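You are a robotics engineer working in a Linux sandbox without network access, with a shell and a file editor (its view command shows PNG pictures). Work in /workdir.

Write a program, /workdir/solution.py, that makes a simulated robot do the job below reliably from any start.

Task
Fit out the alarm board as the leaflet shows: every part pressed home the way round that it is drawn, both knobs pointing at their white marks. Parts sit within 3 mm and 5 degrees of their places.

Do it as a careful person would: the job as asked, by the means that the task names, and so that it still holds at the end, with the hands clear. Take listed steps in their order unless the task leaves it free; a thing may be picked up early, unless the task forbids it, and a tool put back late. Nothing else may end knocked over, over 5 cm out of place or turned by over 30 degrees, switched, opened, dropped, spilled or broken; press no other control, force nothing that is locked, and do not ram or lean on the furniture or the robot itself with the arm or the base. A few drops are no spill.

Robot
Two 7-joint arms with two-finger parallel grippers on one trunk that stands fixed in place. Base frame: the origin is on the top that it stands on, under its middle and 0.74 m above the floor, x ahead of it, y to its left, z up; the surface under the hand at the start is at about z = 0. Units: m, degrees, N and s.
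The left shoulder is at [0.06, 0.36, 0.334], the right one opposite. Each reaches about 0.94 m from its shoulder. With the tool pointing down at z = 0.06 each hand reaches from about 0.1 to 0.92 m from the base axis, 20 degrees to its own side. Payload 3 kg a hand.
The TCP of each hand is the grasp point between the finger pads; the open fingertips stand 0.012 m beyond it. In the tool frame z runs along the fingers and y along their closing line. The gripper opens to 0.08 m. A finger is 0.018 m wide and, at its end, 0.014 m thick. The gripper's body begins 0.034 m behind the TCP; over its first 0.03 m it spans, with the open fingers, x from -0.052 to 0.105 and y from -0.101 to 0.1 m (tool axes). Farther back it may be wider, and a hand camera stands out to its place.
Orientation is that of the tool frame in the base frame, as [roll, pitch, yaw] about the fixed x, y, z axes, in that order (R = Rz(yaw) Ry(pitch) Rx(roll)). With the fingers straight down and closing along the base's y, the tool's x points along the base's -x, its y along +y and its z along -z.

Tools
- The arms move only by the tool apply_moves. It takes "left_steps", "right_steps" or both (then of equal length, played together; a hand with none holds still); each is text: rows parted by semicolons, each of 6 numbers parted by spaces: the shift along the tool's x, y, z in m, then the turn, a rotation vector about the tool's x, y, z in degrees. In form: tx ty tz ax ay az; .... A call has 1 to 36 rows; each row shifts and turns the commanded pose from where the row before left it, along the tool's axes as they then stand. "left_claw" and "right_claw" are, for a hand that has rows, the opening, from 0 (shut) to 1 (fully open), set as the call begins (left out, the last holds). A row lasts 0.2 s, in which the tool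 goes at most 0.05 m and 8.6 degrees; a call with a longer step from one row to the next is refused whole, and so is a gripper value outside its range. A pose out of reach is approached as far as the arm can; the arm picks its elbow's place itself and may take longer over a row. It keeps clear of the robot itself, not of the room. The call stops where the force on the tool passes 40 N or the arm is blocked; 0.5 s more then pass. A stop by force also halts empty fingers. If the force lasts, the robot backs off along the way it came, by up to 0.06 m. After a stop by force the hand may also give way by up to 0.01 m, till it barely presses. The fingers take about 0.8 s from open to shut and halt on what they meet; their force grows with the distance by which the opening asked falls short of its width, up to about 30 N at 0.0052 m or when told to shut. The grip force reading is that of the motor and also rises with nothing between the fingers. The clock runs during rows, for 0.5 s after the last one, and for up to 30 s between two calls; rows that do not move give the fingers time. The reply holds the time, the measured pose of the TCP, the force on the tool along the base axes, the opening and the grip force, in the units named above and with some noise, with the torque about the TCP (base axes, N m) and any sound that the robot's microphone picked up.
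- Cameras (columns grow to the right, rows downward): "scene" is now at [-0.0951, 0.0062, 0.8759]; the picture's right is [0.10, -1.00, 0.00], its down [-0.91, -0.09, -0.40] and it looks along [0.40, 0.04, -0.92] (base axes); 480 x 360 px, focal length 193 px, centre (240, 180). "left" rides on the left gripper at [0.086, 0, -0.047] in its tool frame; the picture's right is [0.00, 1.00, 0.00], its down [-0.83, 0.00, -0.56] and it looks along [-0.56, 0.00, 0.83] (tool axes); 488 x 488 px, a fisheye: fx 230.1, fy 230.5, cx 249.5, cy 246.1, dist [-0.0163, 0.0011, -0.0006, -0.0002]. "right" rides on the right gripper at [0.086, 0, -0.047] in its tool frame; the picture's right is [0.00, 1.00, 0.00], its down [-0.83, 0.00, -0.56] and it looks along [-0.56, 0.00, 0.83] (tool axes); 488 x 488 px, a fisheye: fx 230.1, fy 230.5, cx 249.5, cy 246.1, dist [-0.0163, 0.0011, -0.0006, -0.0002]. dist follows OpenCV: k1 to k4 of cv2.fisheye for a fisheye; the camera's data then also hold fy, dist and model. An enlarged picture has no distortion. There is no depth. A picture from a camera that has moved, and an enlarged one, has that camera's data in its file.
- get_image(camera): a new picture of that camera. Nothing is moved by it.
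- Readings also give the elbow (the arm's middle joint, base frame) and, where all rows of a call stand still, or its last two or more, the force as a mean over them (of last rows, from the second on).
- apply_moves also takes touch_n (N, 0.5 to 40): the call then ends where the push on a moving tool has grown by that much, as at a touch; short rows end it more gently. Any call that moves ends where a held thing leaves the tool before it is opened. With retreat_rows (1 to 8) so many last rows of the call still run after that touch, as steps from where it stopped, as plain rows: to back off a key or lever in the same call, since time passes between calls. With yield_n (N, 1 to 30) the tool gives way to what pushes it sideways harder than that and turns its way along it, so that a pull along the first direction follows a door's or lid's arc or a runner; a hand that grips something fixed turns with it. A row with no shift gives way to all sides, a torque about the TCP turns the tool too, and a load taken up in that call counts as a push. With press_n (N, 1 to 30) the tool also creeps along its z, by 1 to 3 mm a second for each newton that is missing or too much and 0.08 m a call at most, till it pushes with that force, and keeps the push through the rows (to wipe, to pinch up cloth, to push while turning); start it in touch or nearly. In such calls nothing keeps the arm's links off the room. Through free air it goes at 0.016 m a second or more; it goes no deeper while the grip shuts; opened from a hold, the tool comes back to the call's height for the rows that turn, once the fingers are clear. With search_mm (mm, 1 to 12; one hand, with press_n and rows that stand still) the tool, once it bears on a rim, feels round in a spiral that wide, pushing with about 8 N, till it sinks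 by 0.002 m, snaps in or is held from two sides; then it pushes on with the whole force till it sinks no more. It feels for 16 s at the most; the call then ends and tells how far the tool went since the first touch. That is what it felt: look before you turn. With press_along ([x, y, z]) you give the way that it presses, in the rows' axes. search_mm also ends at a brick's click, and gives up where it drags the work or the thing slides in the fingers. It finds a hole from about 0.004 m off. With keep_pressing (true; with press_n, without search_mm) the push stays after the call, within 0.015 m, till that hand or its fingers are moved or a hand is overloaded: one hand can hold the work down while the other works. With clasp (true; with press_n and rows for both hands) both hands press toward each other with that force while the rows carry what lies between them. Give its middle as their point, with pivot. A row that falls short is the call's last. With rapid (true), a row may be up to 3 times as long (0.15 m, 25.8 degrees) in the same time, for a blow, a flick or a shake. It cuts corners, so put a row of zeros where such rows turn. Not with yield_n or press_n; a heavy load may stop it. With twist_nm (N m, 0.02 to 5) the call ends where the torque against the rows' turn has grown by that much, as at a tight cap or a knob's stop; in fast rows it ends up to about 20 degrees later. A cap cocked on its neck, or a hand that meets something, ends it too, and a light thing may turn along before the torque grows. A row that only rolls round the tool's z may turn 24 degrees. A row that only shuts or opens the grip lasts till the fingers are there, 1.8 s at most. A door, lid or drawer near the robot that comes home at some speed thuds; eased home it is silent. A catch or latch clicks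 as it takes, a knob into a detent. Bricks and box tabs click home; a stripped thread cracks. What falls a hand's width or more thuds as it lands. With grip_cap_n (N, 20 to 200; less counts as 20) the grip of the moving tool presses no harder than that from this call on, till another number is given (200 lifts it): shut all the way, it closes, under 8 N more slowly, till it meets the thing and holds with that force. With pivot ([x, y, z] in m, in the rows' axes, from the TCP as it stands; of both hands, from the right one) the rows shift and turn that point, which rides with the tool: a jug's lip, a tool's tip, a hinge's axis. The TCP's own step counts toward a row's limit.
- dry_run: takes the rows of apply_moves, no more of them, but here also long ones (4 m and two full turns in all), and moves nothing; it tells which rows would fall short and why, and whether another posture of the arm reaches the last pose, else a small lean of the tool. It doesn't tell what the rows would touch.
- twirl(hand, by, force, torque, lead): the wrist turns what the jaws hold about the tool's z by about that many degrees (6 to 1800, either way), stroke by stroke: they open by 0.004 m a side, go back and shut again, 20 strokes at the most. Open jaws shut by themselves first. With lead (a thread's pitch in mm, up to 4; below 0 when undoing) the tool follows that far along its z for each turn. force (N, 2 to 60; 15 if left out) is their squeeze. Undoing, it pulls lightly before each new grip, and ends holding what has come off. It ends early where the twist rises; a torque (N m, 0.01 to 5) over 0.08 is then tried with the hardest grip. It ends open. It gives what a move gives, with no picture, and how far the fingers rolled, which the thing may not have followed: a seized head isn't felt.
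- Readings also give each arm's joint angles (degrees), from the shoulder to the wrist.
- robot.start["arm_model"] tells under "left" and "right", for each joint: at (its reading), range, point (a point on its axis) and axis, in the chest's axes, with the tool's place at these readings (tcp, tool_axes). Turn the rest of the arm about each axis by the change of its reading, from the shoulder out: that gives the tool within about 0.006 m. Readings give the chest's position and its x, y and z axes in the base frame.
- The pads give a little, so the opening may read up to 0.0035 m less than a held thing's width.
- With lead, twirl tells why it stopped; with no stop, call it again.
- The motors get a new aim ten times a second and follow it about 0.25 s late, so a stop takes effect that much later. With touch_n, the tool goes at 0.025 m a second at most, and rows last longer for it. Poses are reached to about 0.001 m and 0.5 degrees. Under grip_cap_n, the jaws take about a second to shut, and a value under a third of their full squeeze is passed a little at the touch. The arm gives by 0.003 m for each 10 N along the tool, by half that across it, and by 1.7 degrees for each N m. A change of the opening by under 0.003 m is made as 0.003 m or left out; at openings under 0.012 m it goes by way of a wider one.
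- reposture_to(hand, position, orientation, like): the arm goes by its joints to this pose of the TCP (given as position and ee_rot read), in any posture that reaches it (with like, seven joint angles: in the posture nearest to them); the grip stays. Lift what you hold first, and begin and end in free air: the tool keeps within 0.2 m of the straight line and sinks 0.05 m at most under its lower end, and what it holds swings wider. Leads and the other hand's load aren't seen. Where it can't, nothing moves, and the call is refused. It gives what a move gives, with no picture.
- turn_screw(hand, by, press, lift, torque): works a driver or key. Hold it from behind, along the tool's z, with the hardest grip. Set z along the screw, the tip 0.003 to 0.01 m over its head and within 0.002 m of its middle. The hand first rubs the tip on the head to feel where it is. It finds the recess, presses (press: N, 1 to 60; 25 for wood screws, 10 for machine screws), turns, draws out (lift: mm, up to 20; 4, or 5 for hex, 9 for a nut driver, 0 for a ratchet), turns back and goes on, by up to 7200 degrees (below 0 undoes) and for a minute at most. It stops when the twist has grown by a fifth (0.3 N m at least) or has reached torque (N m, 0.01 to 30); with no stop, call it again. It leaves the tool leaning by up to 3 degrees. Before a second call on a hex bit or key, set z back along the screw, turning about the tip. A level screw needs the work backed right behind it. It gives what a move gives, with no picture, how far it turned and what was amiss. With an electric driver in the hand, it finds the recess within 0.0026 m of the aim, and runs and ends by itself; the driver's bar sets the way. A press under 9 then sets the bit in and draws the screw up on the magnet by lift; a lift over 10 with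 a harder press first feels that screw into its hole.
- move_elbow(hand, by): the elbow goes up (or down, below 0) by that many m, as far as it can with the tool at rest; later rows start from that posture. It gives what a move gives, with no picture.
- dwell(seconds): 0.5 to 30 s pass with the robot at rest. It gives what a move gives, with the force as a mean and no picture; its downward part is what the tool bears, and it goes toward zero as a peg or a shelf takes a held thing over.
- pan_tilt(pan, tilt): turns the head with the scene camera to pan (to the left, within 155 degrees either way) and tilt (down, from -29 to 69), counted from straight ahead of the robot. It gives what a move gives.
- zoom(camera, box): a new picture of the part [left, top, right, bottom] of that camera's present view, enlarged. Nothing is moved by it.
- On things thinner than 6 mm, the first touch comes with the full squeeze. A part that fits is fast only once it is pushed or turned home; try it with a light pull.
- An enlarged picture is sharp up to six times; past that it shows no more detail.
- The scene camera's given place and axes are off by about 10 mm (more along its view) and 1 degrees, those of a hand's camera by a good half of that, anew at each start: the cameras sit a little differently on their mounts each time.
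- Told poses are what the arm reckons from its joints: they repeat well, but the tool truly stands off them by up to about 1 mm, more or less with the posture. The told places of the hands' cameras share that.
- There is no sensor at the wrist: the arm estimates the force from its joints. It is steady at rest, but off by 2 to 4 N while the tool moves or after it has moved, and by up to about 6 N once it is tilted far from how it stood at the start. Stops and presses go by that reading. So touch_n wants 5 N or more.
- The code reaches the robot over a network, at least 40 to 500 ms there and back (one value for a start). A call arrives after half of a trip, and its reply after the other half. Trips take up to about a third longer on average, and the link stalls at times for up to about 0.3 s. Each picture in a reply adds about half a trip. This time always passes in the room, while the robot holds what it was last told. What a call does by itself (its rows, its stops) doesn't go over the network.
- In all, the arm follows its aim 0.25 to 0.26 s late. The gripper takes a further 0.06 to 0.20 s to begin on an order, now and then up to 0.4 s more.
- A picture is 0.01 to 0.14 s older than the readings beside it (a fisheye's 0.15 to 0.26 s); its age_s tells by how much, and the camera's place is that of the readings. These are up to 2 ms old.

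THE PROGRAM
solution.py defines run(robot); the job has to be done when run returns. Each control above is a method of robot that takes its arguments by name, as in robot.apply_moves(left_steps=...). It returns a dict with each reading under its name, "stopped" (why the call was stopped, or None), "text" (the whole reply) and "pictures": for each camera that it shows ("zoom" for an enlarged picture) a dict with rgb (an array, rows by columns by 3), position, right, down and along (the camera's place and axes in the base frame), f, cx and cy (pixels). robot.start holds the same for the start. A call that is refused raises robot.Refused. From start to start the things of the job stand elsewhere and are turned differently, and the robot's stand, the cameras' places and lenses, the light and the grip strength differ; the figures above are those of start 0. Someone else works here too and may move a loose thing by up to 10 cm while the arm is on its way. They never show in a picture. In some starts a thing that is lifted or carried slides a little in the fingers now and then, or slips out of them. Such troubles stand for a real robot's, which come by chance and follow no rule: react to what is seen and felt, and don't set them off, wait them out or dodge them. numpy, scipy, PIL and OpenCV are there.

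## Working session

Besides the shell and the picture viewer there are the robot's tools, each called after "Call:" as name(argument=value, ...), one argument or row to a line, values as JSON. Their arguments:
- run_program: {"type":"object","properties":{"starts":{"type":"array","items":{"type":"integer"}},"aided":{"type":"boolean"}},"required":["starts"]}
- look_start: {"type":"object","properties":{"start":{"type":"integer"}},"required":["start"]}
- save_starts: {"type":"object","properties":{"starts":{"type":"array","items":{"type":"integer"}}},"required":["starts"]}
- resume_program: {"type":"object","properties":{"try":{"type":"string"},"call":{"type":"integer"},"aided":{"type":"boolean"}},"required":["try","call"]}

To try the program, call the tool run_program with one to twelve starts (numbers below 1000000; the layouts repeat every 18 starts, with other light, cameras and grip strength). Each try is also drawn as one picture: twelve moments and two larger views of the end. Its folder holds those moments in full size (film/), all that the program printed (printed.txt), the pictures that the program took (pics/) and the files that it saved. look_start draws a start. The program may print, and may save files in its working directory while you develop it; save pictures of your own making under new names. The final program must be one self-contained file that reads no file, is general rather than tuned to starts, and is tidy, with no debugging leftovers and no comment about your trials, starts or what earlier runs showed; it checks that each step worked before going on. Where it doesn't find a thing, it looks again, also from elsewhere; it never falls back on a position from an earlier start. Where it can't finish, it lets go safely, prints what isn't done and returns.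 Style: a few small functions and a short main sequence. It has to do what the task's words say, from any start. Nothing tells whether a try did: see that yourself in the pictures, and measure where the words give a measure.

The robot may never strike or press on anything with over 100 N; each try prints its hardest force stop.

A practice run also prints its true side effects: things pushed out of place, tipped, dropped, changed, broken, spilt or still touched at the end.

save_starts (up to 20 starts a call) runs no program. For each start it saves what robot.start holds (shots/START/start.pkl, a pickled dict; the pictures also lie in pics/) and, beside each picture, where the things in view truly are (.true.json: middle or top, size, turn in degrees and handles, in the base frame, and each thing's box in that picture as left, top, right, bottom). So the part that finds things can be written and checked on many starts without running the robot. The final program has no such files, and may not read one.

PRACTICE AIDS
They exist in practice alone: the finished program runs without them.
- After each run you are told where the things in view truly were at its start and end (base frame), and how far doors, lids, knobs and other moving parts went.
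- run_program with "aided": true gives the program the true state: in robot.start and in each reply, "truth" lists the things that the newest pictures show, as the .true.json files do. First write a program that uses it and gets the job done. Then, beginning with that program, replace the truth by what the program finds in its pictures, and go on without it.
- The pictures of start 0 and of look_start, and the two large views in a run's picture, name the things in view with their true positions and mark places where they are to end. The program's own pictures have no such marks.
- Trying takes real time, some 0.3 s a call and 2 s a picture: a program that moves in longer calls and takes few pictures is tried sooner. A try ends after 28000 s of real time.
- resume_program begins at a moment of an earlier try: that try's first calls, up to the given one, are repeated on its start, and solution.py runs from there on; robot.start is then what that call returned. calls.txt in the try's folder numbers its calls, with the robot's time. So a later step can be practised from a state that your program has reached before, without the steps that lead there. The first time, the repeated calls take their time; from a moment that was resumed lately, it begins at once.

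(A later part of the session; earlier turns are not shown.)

```bash
cd /workdir && cat src/view.py src/fit.py src/search.py; cat debug.py; cat rp.py; cat tr.sh build.sh
```

```text
from shape import *
# ---------------------------------------------------------------- pictures

TABLE_TINT = np.array([0.86, 0.98, 1.04])


def soft(x):
    return 0.5 + 0.5 * np.tanh(x)


def broad(mask, radius):
    """What of a mask lies in or next to a disc of that radius which fits into it."""
    def depth(area):
        return cv2.distanceTransform(area.astype(np.uint8), cv2.DIST_L2, 5)
    return mask & (depth(depth(mask) < radius) < 1.45 * radius)


def camera_pose(picture):
    axes = Rotation.from_matrix(np.array([picture[name] for name in ("right", "down", "along")]).T)
    return frame(axes.as_matrix(), picture["position"])


class View:
    """A picture without distortion, with the place of its camera and how much each pixel resembles each colour."""

    def __init__(self, picture, depth, tool=np.eye(4), fingers=()):
        self.told = self.pose = camera_pose(picture)
        self.f, self.middle = picture["f"], np.array([picture["cx"], picture["cy"]]) - 0.5
        self.raw = cv2.GaussianBlur(picture["rgb"].astype(np.float32), (0, 0), 0.8)
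        self.size = np.array(self.raw.shape[1::-1])
        self.scale, self.tool, self.fingers = self.f / depth, tool, list(fingers)

    def correct(self, correction):
        """Puts the camera where it truly sits on its mount."""
        self.pose = self.tool @ correction @ inverse(self.tool) @ self.told
        return self

    def colour_at(self, points):
        """The usual colour of those of the points that show."""
        pixels = self.pixels(points)
        colours = self.sample(pixels[None, self.shows(pixels)], self.raw)[0] + 1
        return np.median(colours / colours.mean(1, keepdims=True), 0)

    def balance(self, table_colour):
        """Takes out the colour cast, given how the table looks to this camera, and rates the colours."""
        self.image = self.raw * (TABLE_TINT * table_colour.mean() / table_colour).astype(np.float32)
        light = self.image.max(2)
        red, green, blue = np.moveaxis(self.image, 2, 0) / (light + 10)
        warm, lush = red - blue, 1.155 * (green - (red + blue) / 2)
        vivid, hue = soft((np.hypot(warm / 0.33, lush / 0.2) - 1) / 0.25), np.degrees(np.arctan2(lush, warm))
        window = np.ones((int(0.045 * self.scale) | 1,) * 2, np.uint8)
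        around = cv2.morphologyEx(cv2.GaussianBlur(light, (0, 0), 1.5 * MM * self.scale), cv2.MORPH_CLOSE, window)
        dark, darkest = (soft((limit - light / (around + 1)) / (0.2 * limit)) for limit in (0.58, 0.3))
        warmth = np.log((red / TABLE_TINT[0] + 0.02) / (blue / TABLE_TINT[2] + 0.02))
        pale = (1 - vivid) * (1 - dark)
        tints = [pale * soft((warmth - low) / 0.02) * soft((high - warmth) / 0.02) for low, high in TINTS.values()]
        cloth = broad(cv2.blur(vivid * (np.abs(hue) < 35), (3, 3)) > 0.4, 0.017 * self.scale)
        hues = [vivid * ~cloth * np.exp(-0.5 * (((hue - mean + 180) % 360 - 180) / spread) ** 2) for mean, spread in HUES.values()]
        self.maps = np.array([np.maximum((1 - vivid) * dark, darkest), pale, *tints, *hues, cloth], np.float32)
        self.levels = {}
        return self

    def discount(self, shape, pose, left=0.0, wholly=True):
        """Fades the colours that a known thing accounts for: all that lie on it, or just its own strong ones."""
        for (_, points), colour in zip(shape.solids, shape.colours):
            seen = apply(inverse(self.pose) @ pose, points)
            if seen[:, 2].min() > 5 * MM and (wholly or COLOURS[colour] not in ("pale", *TINTS)):
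                corners = cv2.convexHull(self.project(seen).clip(-1e4, 1e4).round().astype(np.int32))
                mask = cv2.fillConvexPoly(np.zeros(self.size[::-1], np.uint8), corners, 1)
                where = np.nonzero(cv2.polylines(mask, [corners], True, 1, 3))
                rows = (slice(None) if wholly else colour, *where)
                self.maps[rows] = np.minimum(self.maps[rows], left)
        self.levels = {}

    def project(self, points):
        return points[..., :2] / np.maximum(points[..., 2:], MM) * self.f + self.middle

    def pixels(self, points):
        return self.project(apply(inverse(self.pose), points))

    def rays(self, pixels):
        return np.c_[(pixels - self.middle) / self.f, np.ones(len(pixels))]

    def shows(self, pixels, margin=0):
        return ((pixels > margin) & (pixels < self.size - 1 - margin)).all(-1)

    def sample(self, pixels, image):
        return cv2.remap(image, pixels.astype(np.float32), None, cv2.INTER_LINEAR, borderMode=cv2.BORDER_REPLICATE)

    def resembles(self, pixels, colours, blur=0.0):
        """How much pixels resemble colours, in the picture blurred by about that many metres."""
        level = 2 ** int(np.log2(max(1, blur * self.scale)))
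        if level not in self.levels:
            self.levels[level] = self.maps if level == 1 else np.array([cv2.GaussianBlur(cv2.resize(
                layer, None, fx=1 / level, fy=1 / level, interpolation=cv2.INTER_AREA), (0, 0), 0.8) for layer in self.maps])
        maps = self.levels[level]
        column, row = np.moveaxis(((pixels + 0.5) / level).clip(0, np.array(maps.shape[:0:-1]) - 1).astype(int), -1, 0)
        return maps[colours, row, column]
from shape import *
# ---------------------------------------------------------------- fitting shapes to the edges in pictures

def cast(things, view, pixels):
    """Depth and colour at pixels, for (shape, pose) pairs."""
    rays = view.rays(pixels)
    cameras = [inverse(pose) @ view.pose for _, pose in things]
    hits = np.array([shape.cast(T[:3, 3], rays @ T[:3, :3].T) for (shape, _), T in zip(things, cameras)])
    depth, colour = hits[hits[:, 0].argmin(0), :, np.arange(len(rays))].T
    return depth, colour.astype(int)


def outline(shape, pose, view, others):
    """The edge points of a shape that show, with their pixels, normals, colours on each side and weights."""
    T = inverse(view.pose) @ pose
    points, normals = apply(T, shape.edges[:, 0]), shape.edges[:, 2:] @ T[:3, :3].T
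    facing = (np.einsum("nkj,nj->nk", normals, points) < 0).sum(1)
    sharp = (normals[:, 0] * normals[:, 1]).sum(1)
    keep = np.flatnonzero(((facing == 1) | ((facing == 2) & (sharp < 0.8))) & view.shows(view.project(points), 6))
    pixels = view.project(points[keep])
    along = view.project(points[keep] + shape.edges[keep, 1] @ T[:3, :3].T) - pixels
    across = unit(along)[:, ::-1] * [1, -1]
    depth, colour = cast([(shape, pose), *others, *view.fingers], view, np.r_[pixels - 1.5 * across, pixels + 1.5 * across, pixels])
    colour = colour.reshape(3, -1)[:2].T
    crease = colour[:, 0] == colour[:, 1]
    seen = (depth.reshape(3, -1)[2] > points[keep, 2] - 0.25 * MM) & ~(crease & (sharp[keep] > 0.3))
    weight = np.minimum(np.linalg.norm(along, axis=1) / 5, 1) * np.where(crease, 0.4, 1)
    return keep[seen], pixels[seen], across[seen], colour[seen], weight[seen]


def find_edges(view, pixels, across, colours, reach):
    """Along each normal, the offsets of the likeliest edges in the picture and how good they are."""
    steps = np.arange(-reach - 3, reach + 4)
    spots = pixels[:, None] + steps[None, :, None] * across[:, None]
    profile = sum(view.sample(spots + k * across[:, None, ::-1] * [1, -1], view.image) for k in (-2, 0, 2)) / 3
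    slope = np.linalg.norm(profile[:, 4:-2] - profile[:, 2:-4], axis=2)
    contrast = np.linalg.norm(profile[:, 5:-1] - profile[:, 1:-5], axis=2) / (profile[:, 3:-3].max(2) + 25)
    quality = contrast ** 2 / (contrast ** 2 + 0.2 ** 2)
    colours = np.where(np.isin(colours, [COLOURS.index(tint) for tint in TINTS]), COLOURS.index("pale"), colours)
    for side, beside in zip(colours.T[..., None], (spots[:, :-6], spots[:, 6:])):
        quality *= np.where(side < 0, 1, 0.1 + 0.9 * np.maximum(view.resembles(beside, side), 0.3 * view.resembles(beside, 0)))
    before, here, after = slope[:, :-2], slope[:, 1:-1], slope[:, 2:]
    quality = quality[:, 1:-1] * ((here > before) & (here >= after))
    offset = steps[4:-4] + 0.5 * (after - before) / np.maximum(2 * here - before - after, 1e-6)
    best = np.argsort(-quality, axis=1)[:, :4]
    return np.take_along_axis(offset, best, 1).clip(-reach, reach), np.take_along_axis(quality, best, 1)


def nudge(shape, pose, steps):
    """The pose shifted and turned about the shape's middle, in its own axes, by each row of steps."""
    moves = np.tile(np.eye(4), (len(steps), 1, 1))
    moves[:, :3, :3] = Rotation.from_rotvec(steps[:, 3:]).as_matrix()
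    moves[:, :3, 3] = shape.centre + steps[:, :3] - moves[:, :3, :3] @ shape.centre
    return pose @ moves


def fit(shape, pose, views, spread, others=(), blurs=(1.5, 0.8, 0.4, 0.25), axes=np.eye(4)):
    """The pose nearby at which a shape lies on the edges in the pictures, and the share of its outline that is found.

    spread is how far the pose may be off, in mm and degrees along the axes; blurs are the mm that each round forgives.
    """
    stiffness = np.kron(np.eye(2), axes[:3, :3].T @ pose[:3, :3]) / metric(spread)[:, None]
    prior, moved = stiffness.T @ stiffness, np.zeros(6)
    for blur in blurs:
        rows = []
        for view in views:
            index, pixels, across, colours, weight = outline(shape, pose, view, others)
            if len(index):
                T, points, width = inverse(view.pose) @ pose, shape.edges[index, 0], max(blur * MM * view.scale, 1.0)
                slope = np.c_[across * view.f, (across * (view.middle - pixels)).sum(1)] / apply(T, points)[:, 2:] @ T[:3, :3]
                offsets, quality = find_edges(view, pixels, across, colours, int(2.5 * width) + 3)
                rows.append((np.c_[slope, np.cross(points - shape.centre, slope)] / width, offsets / width, quality, weight,
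                             colours[:, 0] != colours[:, 1]))
        if not rows:
            return pose, 0.0
        (slopes, offsets, quality, weight, border), step = map(np.concatenate, zip(*rows)), np.zeros(6)
        for width in np.geomspace(1, 0.65, 8):
            miss = offsets - (slopes @ step)[:, None]
            match = quality * np.exp(-0.5 * (miss / width) ** 2)
            share = match / (match.sum(1, keepdims=True) + 0.08) * weight[:, None] / (3 * width) ** 2
            step = step + np.linalg.solve((slopes.T * share.sum(1)) @ slopes + prior,
                                          slopes.T @ (share * miss).sum(1) - prior @ (moved + step))
        pose, moved = nudge(shape, pose, step[None])[0], moved + step
    near = (quality * np.exp(-0.5 * miss ** 2)).max(1)
    return pose, float(np.average(1.1 * near / (near + 0.1), weights=weight * border + 1e-9))
from fit import *
# ---------------------------------------------------------------- searching pictures for shapes by their colours

def match(shape, poses, views, blur=0.0, sparse=1):
    """How well the colours in the pictures agree with the shape at each pose, from 0 to 1."""
    total, trust = np.zeros(len(poses)), np.full(len(poses), 1e-3)
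    for view in views:
        T = (inverse(view.pose) @ poses).astype(np.float32)
        middles = T[:, :3, :3] @ shape.centre + T[:, :3, 3]
        inside = np.flatnonzero(view.shows(view.project(middles)))
        toward = np.rint(-3 * np.einsum("nij,ni->nj", T[inside, :3, :3], unit(middles[inside]))).astype(int)
        _, first, group = np.unique(toward @ [100, 10, 1], return_index=True, return_inverse=True)
        for k, direction in enumerate(toward[first]):
            points, colours, weights = (row[::sparse] for row in shape.pattern(tuple(direction)))
            rows = inside[group == k]
            pixels = view.project(points @ T[rows, :3, :3].transpose(0, 2, 1) + T[rows, None, :3, 3])
            visible = view.shows(pixels)
            agreement = np.where(visible, view.resembles(pixels, colours, blur), 0.25) @ weights * sparse
            total[rows] += visible.mean(1) ** 6 * agreement
            trust[rows] += visible.mean(1) ** 6
    return total / trust


def evidence(shape, pose, views, others):
    """How much of the pictures a shape explains by its colours, less what speaks against it, in units of its own size."""
    total = 0.0
    for view in views:
        span = np.linspace(-1.2, 1.2, 70) * shape.radius * view.scale
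        pixels = view.pixels(apply(pose, shape.centre)) + np.stack(np.meshgrid(span, span), -1).reshape(-1, 2)
        pixels = pixels[view.shows(pixels)]
        depth, colour = cast([(shape, pose)], view, pixels)
        pixels, depth, colour = (row[colour >= 0] for row in (pixels, depth, colour))
        if len(pixels):
            seen = cast([*others, *view.fingers], view, pixels)[0] > depth - 3 * MM
            total += (view.resembles(pixels, colour) - 0.35)[seen].sum() / 70 ** 2 * 5
    return total / len(views)


def polish(shape, pose, views, spread):
    """The pose nearby, within a spread in mm and degrees, at which the colours agree best, and its score."""
    random, spread = np.random.default_rng(0), metric(spread)
    mean = np.zeros(6)
    for width in np.geomspace(spread, 0.1 * spread, 12):
        steps = mean + width * random.normal(size=(160, 6))
        scores = match(shape, nudge(shape, pose, steps), views, blur=width[0]) - 0.003 * ((steps / spread) ** 2).sum(1)
        mean = steps[np.argsort(-scores)[:8]].mean(0)
    poses = nudge(shape, pose, mean[None])
    return poses[0], match(shape, poses, views)[0]


def likely_spots(shape, spots, views, most):
    """Those spots at which the colours of the shape stand out most from their surroundings."""
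    _, colours, weights = shape.pattern((0, 0, 3))
    mix = np.bincount(colours, np.abs(weights), len(COLOURS)) * (np.array(COLOURS) != "pale")
    response = np.zeros(len(spots))
    for view in views:
        share = np.tensordot(mix, view.maps, 1).astype(np.float32)
        near, far = (cv2.blur(share, (int(k * shape.radius * view.scale),) * 2) for k in (1.1, 3))
        pixels = view.pixels(spots + shape.centre[2] * UP)
        inside = view.shows(pixels)
        column, row = pixels[inside].astype(int).T
        response[inside] = np.maximum(response[inside], (near - far)[row, column])
    best = np.argsort(-response)[:most]
    return spots[best[response[best] > 0.2 * response.max(initial=0.01)]]


def upended(up):
    """The turn that brings a side of a thing to the top."""
    axis = np.cross(up, UP)
    return twist(np.r_[0, 0, 0, np.arccos(np.clip(up[2], -1, 1)) * (unit(axis) if axis.any() else np.eye(3)[0])])


def resting(shape, attitude):
    """The shape in that attitude, standing on the origin with its middle above it."""
    return shift(*-apply(attitude, shape.centre)[:2], -apply(attitude, shape.corners)[:, 2].min()) @ attitude


def search(shape, views, spots, spread, ups=(UP,), yaws=None, most=400, keep=4):
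    """The best (pose, score) pairs for a shape that rests over one of the spots with one of the given sides up."""
    spots = likely_spots(shape, spots, views, most)
    yaws = yaws or range(0, 360, 10 if shape.radius > 0.03 else 20)
    turns = [resting(shape, turn("z", yaw) @ upended(up)) for up in ups for yaw in yaws]
    poses = np.tile(turns, (len(spots), 1, 1))
    poses[:, :3, 3] += np.repeat(spots, len(turns), 0)
    poses = poses[np.argsort(-match(shape, poses, views, spread[0] * MM, sparse=6))[:len(poses) // 12 + 1]]
    scores, found = match(shape, poses, views, 0.7 * spread[0] * MM) + 0.04 * poses[:, 2, 2], []
    middles = poses[:, :3, :3] @ shape.centre + poses[:, :3, 3]
    while len(found) < keep and scores.max(initial=0) > 0.1:
        best = scores.argmax()
        found.append(polish(shape, poses[best], views, spread))
        near = np.linalg.norm(middles - middles[best], axis=1) < shape.radius
        alike = (poses[:, :3, :3] * poses[best, :3, :3]).sum((1, 2)) > 2.2
        scores = np.where(near & alike, 0, scores - 0.06 * near)
    return sorted(found, key=lambda pair: -pair[1])


def grid(middle, reach, step, z=0.0):
    """Spots on a level grid."""
    x, y = (m + np.arange(-r, r + step / 2, step) for m, r in zip(middle, np.broadcast_to(reach, 2)))
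    return np.stack(np.meshgrid(x, y, [z], indexing="ij"), -1).reshape(-1, 3)
# ---- development only
import re, pickle, time, traceback
np.set_printoptions(precision=1, suppress=True, linewidth=200)
LOG = []; TRUTH = {}; STATE = {'robot': None, 'n': 0, 'job': None}; LINES = []
def say(*a):
    r = STATE.get('last') or {}
    LINES.append(re.sub(r'np\.[a-z0-9]+\(([^)]*)\)', r'\1', '[%d] ' % STATE['n'] + ' '.join(str(x) for x in a)).replace('array(', '').replace('\'', '').replace('  ', ' ')); open('trace.txt', 'w').write('\n'.join(LINES) + '\n')
_print = print
def print(*a):
    say('PRINT', *a); _print('[%d]' % STATE['n'], *a)
    STATE['prints'] = STATE.get('prints', 0) + ('Trying' in str(a[0]))
    if STATE['prints'] == 12 and 'Trying' in str(a[0]): raise KeyError('too many troubles')
def fmt(T): return '%s%s' % (T[:3, 3] * 1e3, np.degrees(rotvec(T)))
class Spy:
    def __init__(s, robot): s.r = robot; s.start = robot.start; s.Refused = robot.Refused
    def __getattr__(s, name):
        def call(**k):
            STATE['n'] += 1
            try: r = getattr(s.r, name)(**k)
            except s.Refused as e: say('  REFUSED', name, str(e)[:200], k.get('position')); raise
            if 'clock' in r: STATE['last'] = r
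            if r.get('stopped') or r.get('heard') or 'press_n' in k or 'touch_n' in k or 'short' in r['text'][:300]:
                h = 'left' if 'left_steps' in k or k.get('hand') == 'left' else 'right'
                say('  ', name, {a: b for a, b in k.items() if a in ('press_n', 'touch_n', 'search_mm')}, 'z %.1f' % (r[h + '_position'][2] * 1e3), 'F', r[h + '_contact_force'], r.get('heard') or '', str(r.get('stopped') or '')[:130])
            t = r.get('truth'); t = t.get('things', []) if isinstance(t, dict) else t or []
            for x in t: TRUTH[x['name']] = x
            if name == 'zoom': STATE['pic'] = dict(r['pictures']['zoom'], truth=t, call=STATE['n'])
            return r
        return call
def snapshot(job):
    return dict(fixtures=[job.world.fixtures.get(s) for s in (LEAFLET, BOARD, *TRAYS)], parts=[(p.pose, p.plugged) for p in job.world.parts],
                arms=[(a.correction, a.table_colour, a.joints, a.pose, a.width, a.part and job.world.parts.index(a.part), a.held) for a in job.arms],
                active=job.active and job.arms.index(job.active))
def wrap(name, after=None):
    f = globals()[name]
    def g(*a, **k):
        t = time.process_time(); n0 = len(LOG)
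        if STATE['job'] and name in ('settle', 'check_hold', 'choose_grasp', 'choose_seat', 'choose_rest', 'is_home', 'find_parts'):
            LOG.append(dict(kind=name, call=STATE['n'], part=next((STATE['job'].world.parts.index(x) for x in a if isinstance(x, Part)), None), state=snapshot(STATE['job'])))
        try: r = f(*a, **k)
        except Trouble as e: say(name, 'TROUBLE', e); raise
        if after: say(name, after(r, *a), '%.0fs' % (time.process_time() - t))
        return r
    globals()[name] = g
_pic = Arm.picture
def _picture(s, point, radius):
    before = s.pose.copy(); v = _pic(s, point, radius); p = STATE['pic']
    LOG.append(dict(kind='picture', side=s.side, png=cv2.imencode('.png', p['rgb'])[1], pic={k: x for k, x in p.items() if k != 'rgb'}, depth=v.f / v.scale, tool=v.tool, width=s.width, correction=s.correction, colour=s.table_colour, point=point, radius=radius, before=before, call=STATE['n']))
    return v
Arm.picture = _picture
_hp = Head.picture
def _head(s, points, zoom):
    v = _hp(s, points, zoom)
    LOG.append(dict(kind='scene', jpg=cv2.imencode('.jpg', v.raw.astype(np.uint8)[..., ::-1], [cv2.IMWRITE_JPEG_QUALITY, 97, cv2.IMWRITE_JPEG_SAMPLING_FACTOR, cv2.IMWRITE_JPEG_SAMPLING_FACTOR_444])[1], f=v.f, middle=v.middle, pose=v.pose, colour=s.table_colour, zoom=zoom, call=STATE['n']))
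    return v
Head.picture = _head
_fit = fit; SHARES = []
def fit(*a, **k):
    r = _fit(*a, **k); SHARES.append(int(r[1] * 100)); return r
def shares(n=12):
    out = SHARES[-n:]; SHARES.clear(); return out
_arrive = Arm.arrive
def _arr(s, target, **k):
    try: _arrive(s, target, **k)
    finally:
        e = inverse(target) @ s.pose
        if np.linalg.norm(e[:3, 3]) > 0.0005 or angle(e) > 0.5: say('   arrive off', fmt(e), np.degrees(s.joints).round())
Arm.arrive = _arr
wrap('sight_board', lambda r, v, g: (shares(), r is not None and fmt(inverse(g) @ r)))
wrap('calibrate_hand', lambda r, job, arm: (arm.side, fmt(arm.correction), fmt(job.world.fixtures[BOARD])))
wrap('overview', lambda r, job: (shares(), [fmt(job.world.fixtures[s]) for s in (LEAFLET, BOARD, *TRAYS)], 'walls', np.argmax(job.world.ground[:, 1100] > 1) - 300, np.argmin(job.world.ground[500] > 1) - 1100))
wrap('find_parts', lambda r, w, v, parts: (shares(0)[:0], ' '.join('%s%s' % (p.name[:3], 'None' if p.pose is None else (p.middle * 1e3).round().astype(int)) for p in parts)))
wrap('refit', lambda r, w, s, v, b: ('board' if s is BOARD else 'tray', shares(), r is not None and fmt(r)))
wrap('settle', lambda r, w, p, v: (p.name, r, shares(), p.middle * 1e3, 'up', p.pose[2, :3].round(2).tolist(), 'yaw %.1f' % np.degrees(np.arctan2(p.pose[1, 0], p.pose[0, 0]))))
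wrap('choose_grasp', lambda r, job, p: (r[0].side, 'q', np.degrees(r[1]).round(), 'tip', (r[2] @ [0, 0, .012, 1])[:3] * 1e3, 'in-part %.0f' % slant(r[2]), 'world %.0f' % slant(p.pose @ r[2]), 'w %.1f' % (r[3] * 1e3)))
wrap('take_hold', lambda r, job, p: (shares(), 'width %.1f' % (r.width * 1e3)))
wrap('check_hold', lambda r, job, arm: (shares(), fmt(arm.held @ inverse(LOG[-2]['state']['arms'][job.arms.index(arm)][6])), 'w %.1f' % (arm.width * 1e3)))
wrap('choose_seat', lambda r, job, arm: r and (np.degrees(r[0]).round(), r[1]))
_lu = line_up
def line_up(job, arm, seat, h):
    STATE['home'] = _lu(job, arm, seat, h); return STATE['home']
_press = Arm.press
def _pr(s, f, **k):
    r = _press(s, f, **k)
    if STATE.get('home') is not None: say('   pressed', r, s.part.name, 'tool-home', fmt(inverse(STATE['home']) @ s.pose), 'F', np.array(STATE['last'][s.side + '_contact_force']) @ s.pose[:3, :3], 'w %.1f' % (s.width * 1e3))
    return r
Arm.press = _pr
wrap('choose_rest', lambda r, job, arm: (np.degrees(r[0]).round(), r[1][:3, 3] * 1e3, 'slant %.0f' % slant(r[1]), 'up %.0f' % slant(r[1] @ arm.held @ DOWN)))
wrap('is_home', lambda r, w, p, v: (p.name, r, shares(), np.array(w.misfit(p)) * [1e3, 1e3, 1, 1]))
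_advance = advance
def advance(job, part):
    STATE['home'] = None; say('=====', part.name); return _advance(job, part)
_init = Job.__init__
def _job(s, robot): STATE['job'] = s; _init(s, robot)
Job.__init__ = _job
_run = run
def run(robot):
    t = time.time()
    try: _run(Spy(robot))
    except Exception: say(traceback.format_exc()); _print(traceback.format_exc()[-500:])
    finally:
        job = STATE['job']
            b = TRUTH['alarm board']; B = shift(*b['centre'][:2]) @ turn('z', b['yaw'])
            say('truth', [(n[:8], (apply(inverse(B), x['centre']) * 1e3).round().astype(int).tolist(), (x.get('yaw', 0) - b['yaw'] + 180) % 360 - 180) for n, x in TRUTH.items() if 'key' in n or 'siren' in n or 'relay' in n])
        pickle.dump(dict(log=LOG, truth=TRUTH, start={k: v for k, v in robot.start.items() if k != 'truth'}, ground=cv2.imencode('.png', (job.world.ground * 1000).astype(np.uint16))[1]), open('log.pkl', 'wb'))
        _print('calls', STATE['n'], 'clock', STATE['last'].get('clock'), 'real %.0f' % (time.time() - t), 'cpu %.0f' % time.process_time())
"""replay helpers on a run's log.pkl"""
import pickle, glob, sys, numpy as np, cv2
sys.path.insert(0, 'src')
from job import *
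np.set_printoptions(precision=2, suppress=True, linewidth=200)
def fmt(T): return '%s%s' % (T[:3, 3] * 1e3, np.degrees(rotvec(T)))
class Run:
    def __init__(s, name):
        s.dir = glob.glob('runs/%s*' % name)[0]; d = pickle.load(open(s.dir + '/log.pkl', 'rb')); s.__dict__.update(d)
        s.ground = cv2.imdecode(d['ground'], -1).astype(np.float32) / 1000
    def entries(s, kind, lo=0, hi=1e9): return [e for e in s.log if e['kind'] == kind and lo <= e['call'] <= hi]
    def view(s, e):
        if e['kind'] == 'scene':
            T = e['pose']; v = View(dict(rgb=cv2.imdecode(e['jpg'], 1)[..., ::-1], position=T[:3, 3], right=T[:3, 0], down=T[:3, 1], along=T[:3, 2], f=e['f'], cx=e['middle'][0] + .5, cy=e['middle'][1] + .5), .95)
            v.raw = cv2.imdecode(e['jpg'], 1)[..., ::-1].astype(np.float32); return v.balance(e['colour'])
        fingers = [(FINGER, e['tool'] @ turn('z', w) @ shift(0, e['width'] / 2)) for w in (0, 180)]
        v = View(dict(e['pic'], rgb=cv2.imdecode(e['png'], 1)), e['depth'], e['tool'], fingers).correct(e['correction'])
        return v.balance(e['colour']) if e['colour'] is not None else v
    def views(s, call, n=1): return [s.view(e) for e in s.entries('picture', 0, call)[-n:]]
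    def job(s, kind, call):
        e = s.entries(kind, call)[0]; st = e['state']
        class R: start = s.start; Refused = Exception
        j = Job.__new__(Job); j.robot = R; j.world = World(); j.arms = [Arm(R, x) for x in ('left', 'right')]; j.failures = []
        j.active = None if st['active'] is None else j.arms[st['active']]; j.world.ground = s.ground
        for sh, T in zip((LEAFLET, BOARD, *TRAYS), st['fixtures']): j.world.fixtures[sh] = T
        for p, (T, pl) in zip(j.world.parts, st['parts']): p.pose = T; p.plugged = pl if isinstance(pl, np.ndarray) else None
        for a, row in zip(j.arms, st['arms']):
            a.correction, a.table_colour, a.joints, a.pose, a.width, k, a.held = row; a.part = None if k is None else j.world.parts[k]
        return j, (None if e['part'] is None else j.world.parts[e['part']])
def draw(v, things, others=(), crop=None, size=420, gain=1.0):
    im = (v.raw * gain).clip(0, 255).astype(np.uint8)[..., ::-1].copy()
    if crop is not None:
        c = v.pixels(crop[0]); r = crop[1] * v.scale; k = size / (2 * r)
    else: c = v.size / 2; k = size / v.size.max()
    M = np.array([[k, 0, size / 2 - k * c[0]], [0, k, size / 2 - k * c[1]]]); im = cv2.warpAffine(im, M, (size, size), flags=cv2.INTER_CUBIC)
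    for sh, T in things:
        _, px, _, col, _ = outline(sh, T, v, others)
        for p, cc in zip(px @ M[:, :2].T + M[:, 2], col): cv2.circle(im, tuple(int(x * 16) for x in p), 14, (255, 0, 255) if cc[0] != cc[1] else (255, 255, 0), -1, cv2.LINE_AA, 4)
    return im
def sheet(ims, name='tmp/o.png', cols=3):
    while len(ims) % cols: ims = ims + [np.zeros_like(ims[0])]
    cv2.imwrite(name, np.vstack([np.hstack(ims[i:i + cols]) for i in range(0, len(ims), cols)]))
#!/bin/bash
# tr.sh run from to : compact trace
awk -F'[][]' -v a=${2:-0} -v b=${3:-99999} '$2>=a && $2<=b' runs/$1*/trace.txt | grep -v -E "overview|refit \(tray|sight_board|choose_seat \(|touch_n: 9" | cut -c1-${4:-170}
#!/bin/bash
# ./build.sh [debug.py]
cd /workdir && python3 cat.py src/{geo,shape,models,view,fit,search,kinem,world,arm,look,plan,job}.py "$@" && python3 -c "import solution" && wc -l solution.py
```

```bash
cd /workdir && ls runs; grep -n "REFUSED" runs/015_start1/trace.txt | cut -c1-330 | head -12; echo; grep -n "REFUSED" runs/015_start2/trace.txt | cut -c1-330 | head -12
```

```text
002_start1
003_start0
004_start0
005_start0
006_start0
007_start0
008_start1
009_start11
009_start12
009_start15
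009_start16
009_start17
009_start2
009_start3
009_start6
009_start8
009_start9
010_start0
011_start0
012_start0
013_start0
014_start0
015_start1
015_start2
63:[185]  REFUSED reposture_to it found no way there; nothing moved [0.18233030635003822, 0.16948900851657955, 0.10930775611783267]
64:[187]  REFUSED reposture_to it found no way there; nothing moved [0.40667533463158256, 0.10053959881980451, 0.19499302836241983]
65:[188]  REFUSED reposture_to it found no way there; nothing moved [0.3140252433499236, 0.3119563862626675, 0.3392497414488659]
68:[190]  REFUSED reposture_to it found no way there; nothing moved [0.41262269895471104, 0.09111052655924168, 0.20768485318433916]
69:[191]  REFUSED reposture_to it found no way there; nothing moved [0.3135242266029646, 0.31173248117548097, 0.3392499568893639]
70:[192]  REFUSED reposture_to it found no way there; nothing moved [0.3135242266029646, 0.31173248117548097, 0.3392499568893639]
73:[193]  REFUSED reposture_to it found no way there; nothing moved [0.31352422661362217, 0.31173248117301844, 0.33925008730982553]
76:[194]  REFUSED reposture_to it found no way there; nothing moved [0.31352422663854207, 0.3117324811672588, 0.339250392261964]
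79:[196]  REFUSED reposture_to it found no way there; nothing moved [0.42467888535199827, 0.11159180636882671, 0.2081302088486935]
80:[198]  REFUSED reposture_to it found no way there; nothing moved [0.4249756655861393, 0.11193134956215411, 0.20832081742473563]
81:[199]  REFUSED reposture_to it found no way there; nothing moved [0.3138460471425976, 0.3120189920463246, 0.3392507884344258]
84:[201]  REFUSED reposture_to it found no way there; nothing moved [0.4205189941990891, 0.12136212460382556, 0.20171183867685694]

237:[612]  REFUSED reposture_to it found no way there; nothing moved [0.08047137588649733, 0.18858541196482037, 0.14591061811059253]
238:[614]  REFUSED reposture_to it found no way there; nothing moved [0.08047137588649733, 0.18858541196482037, 0.14591061811059253]
239:[615]  REFUSED reposture_to it found no way there; nothing moved [0.03721029429670941, 0.14452653913566377, 0.14668196691252627]
264:[682]  REFUSED reposture_to it found no way there; nothing moved [0.1821078015380425, -0.3379537489836274, 0.07144825793831144]
265:[683]  REFUSED reposture_to it found no way there; nothing moved [0.1821078015380425, -0.3379537489836274, 0.07144825793831144]
266:[685]  REFUSED reposture_to it found no way there; nothing moved [0.18206063224191044, -0.3379597040748096, 0.10147979743908592]
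278:[715]  REFUSED reposture_to it found no way there; nothing moved [0.18177099612797737, -0.33951993041938866, 0.07164487378264794]
279:[716]  REFUSED reposture_to it found no way there; nothing moved [0.18177099612797737, -0.33951993041938866, 0.07164487378264794]
280:[718]  REFUSED reposture_to it found no way there; nothing moved [0.18172024557558064, -0.33952695573517666, 0.10167826834836491]
292:[748]  REFUSED reposture_to it found no way there; nothing moved [0.18259429812364436, -0.3376238773648435, 0.0723530866350851]
293:[749]  REFUSED reposture_to it found no way there; nothing moved [0.18259429812364436, -0.3376238773648435, 0.0723530866350851]
294:[752]  REFUSED reposture_to it found no way there; nothing moved [0.18259429812364436, -0.3376238773648435, 0.0723530866350851]
```

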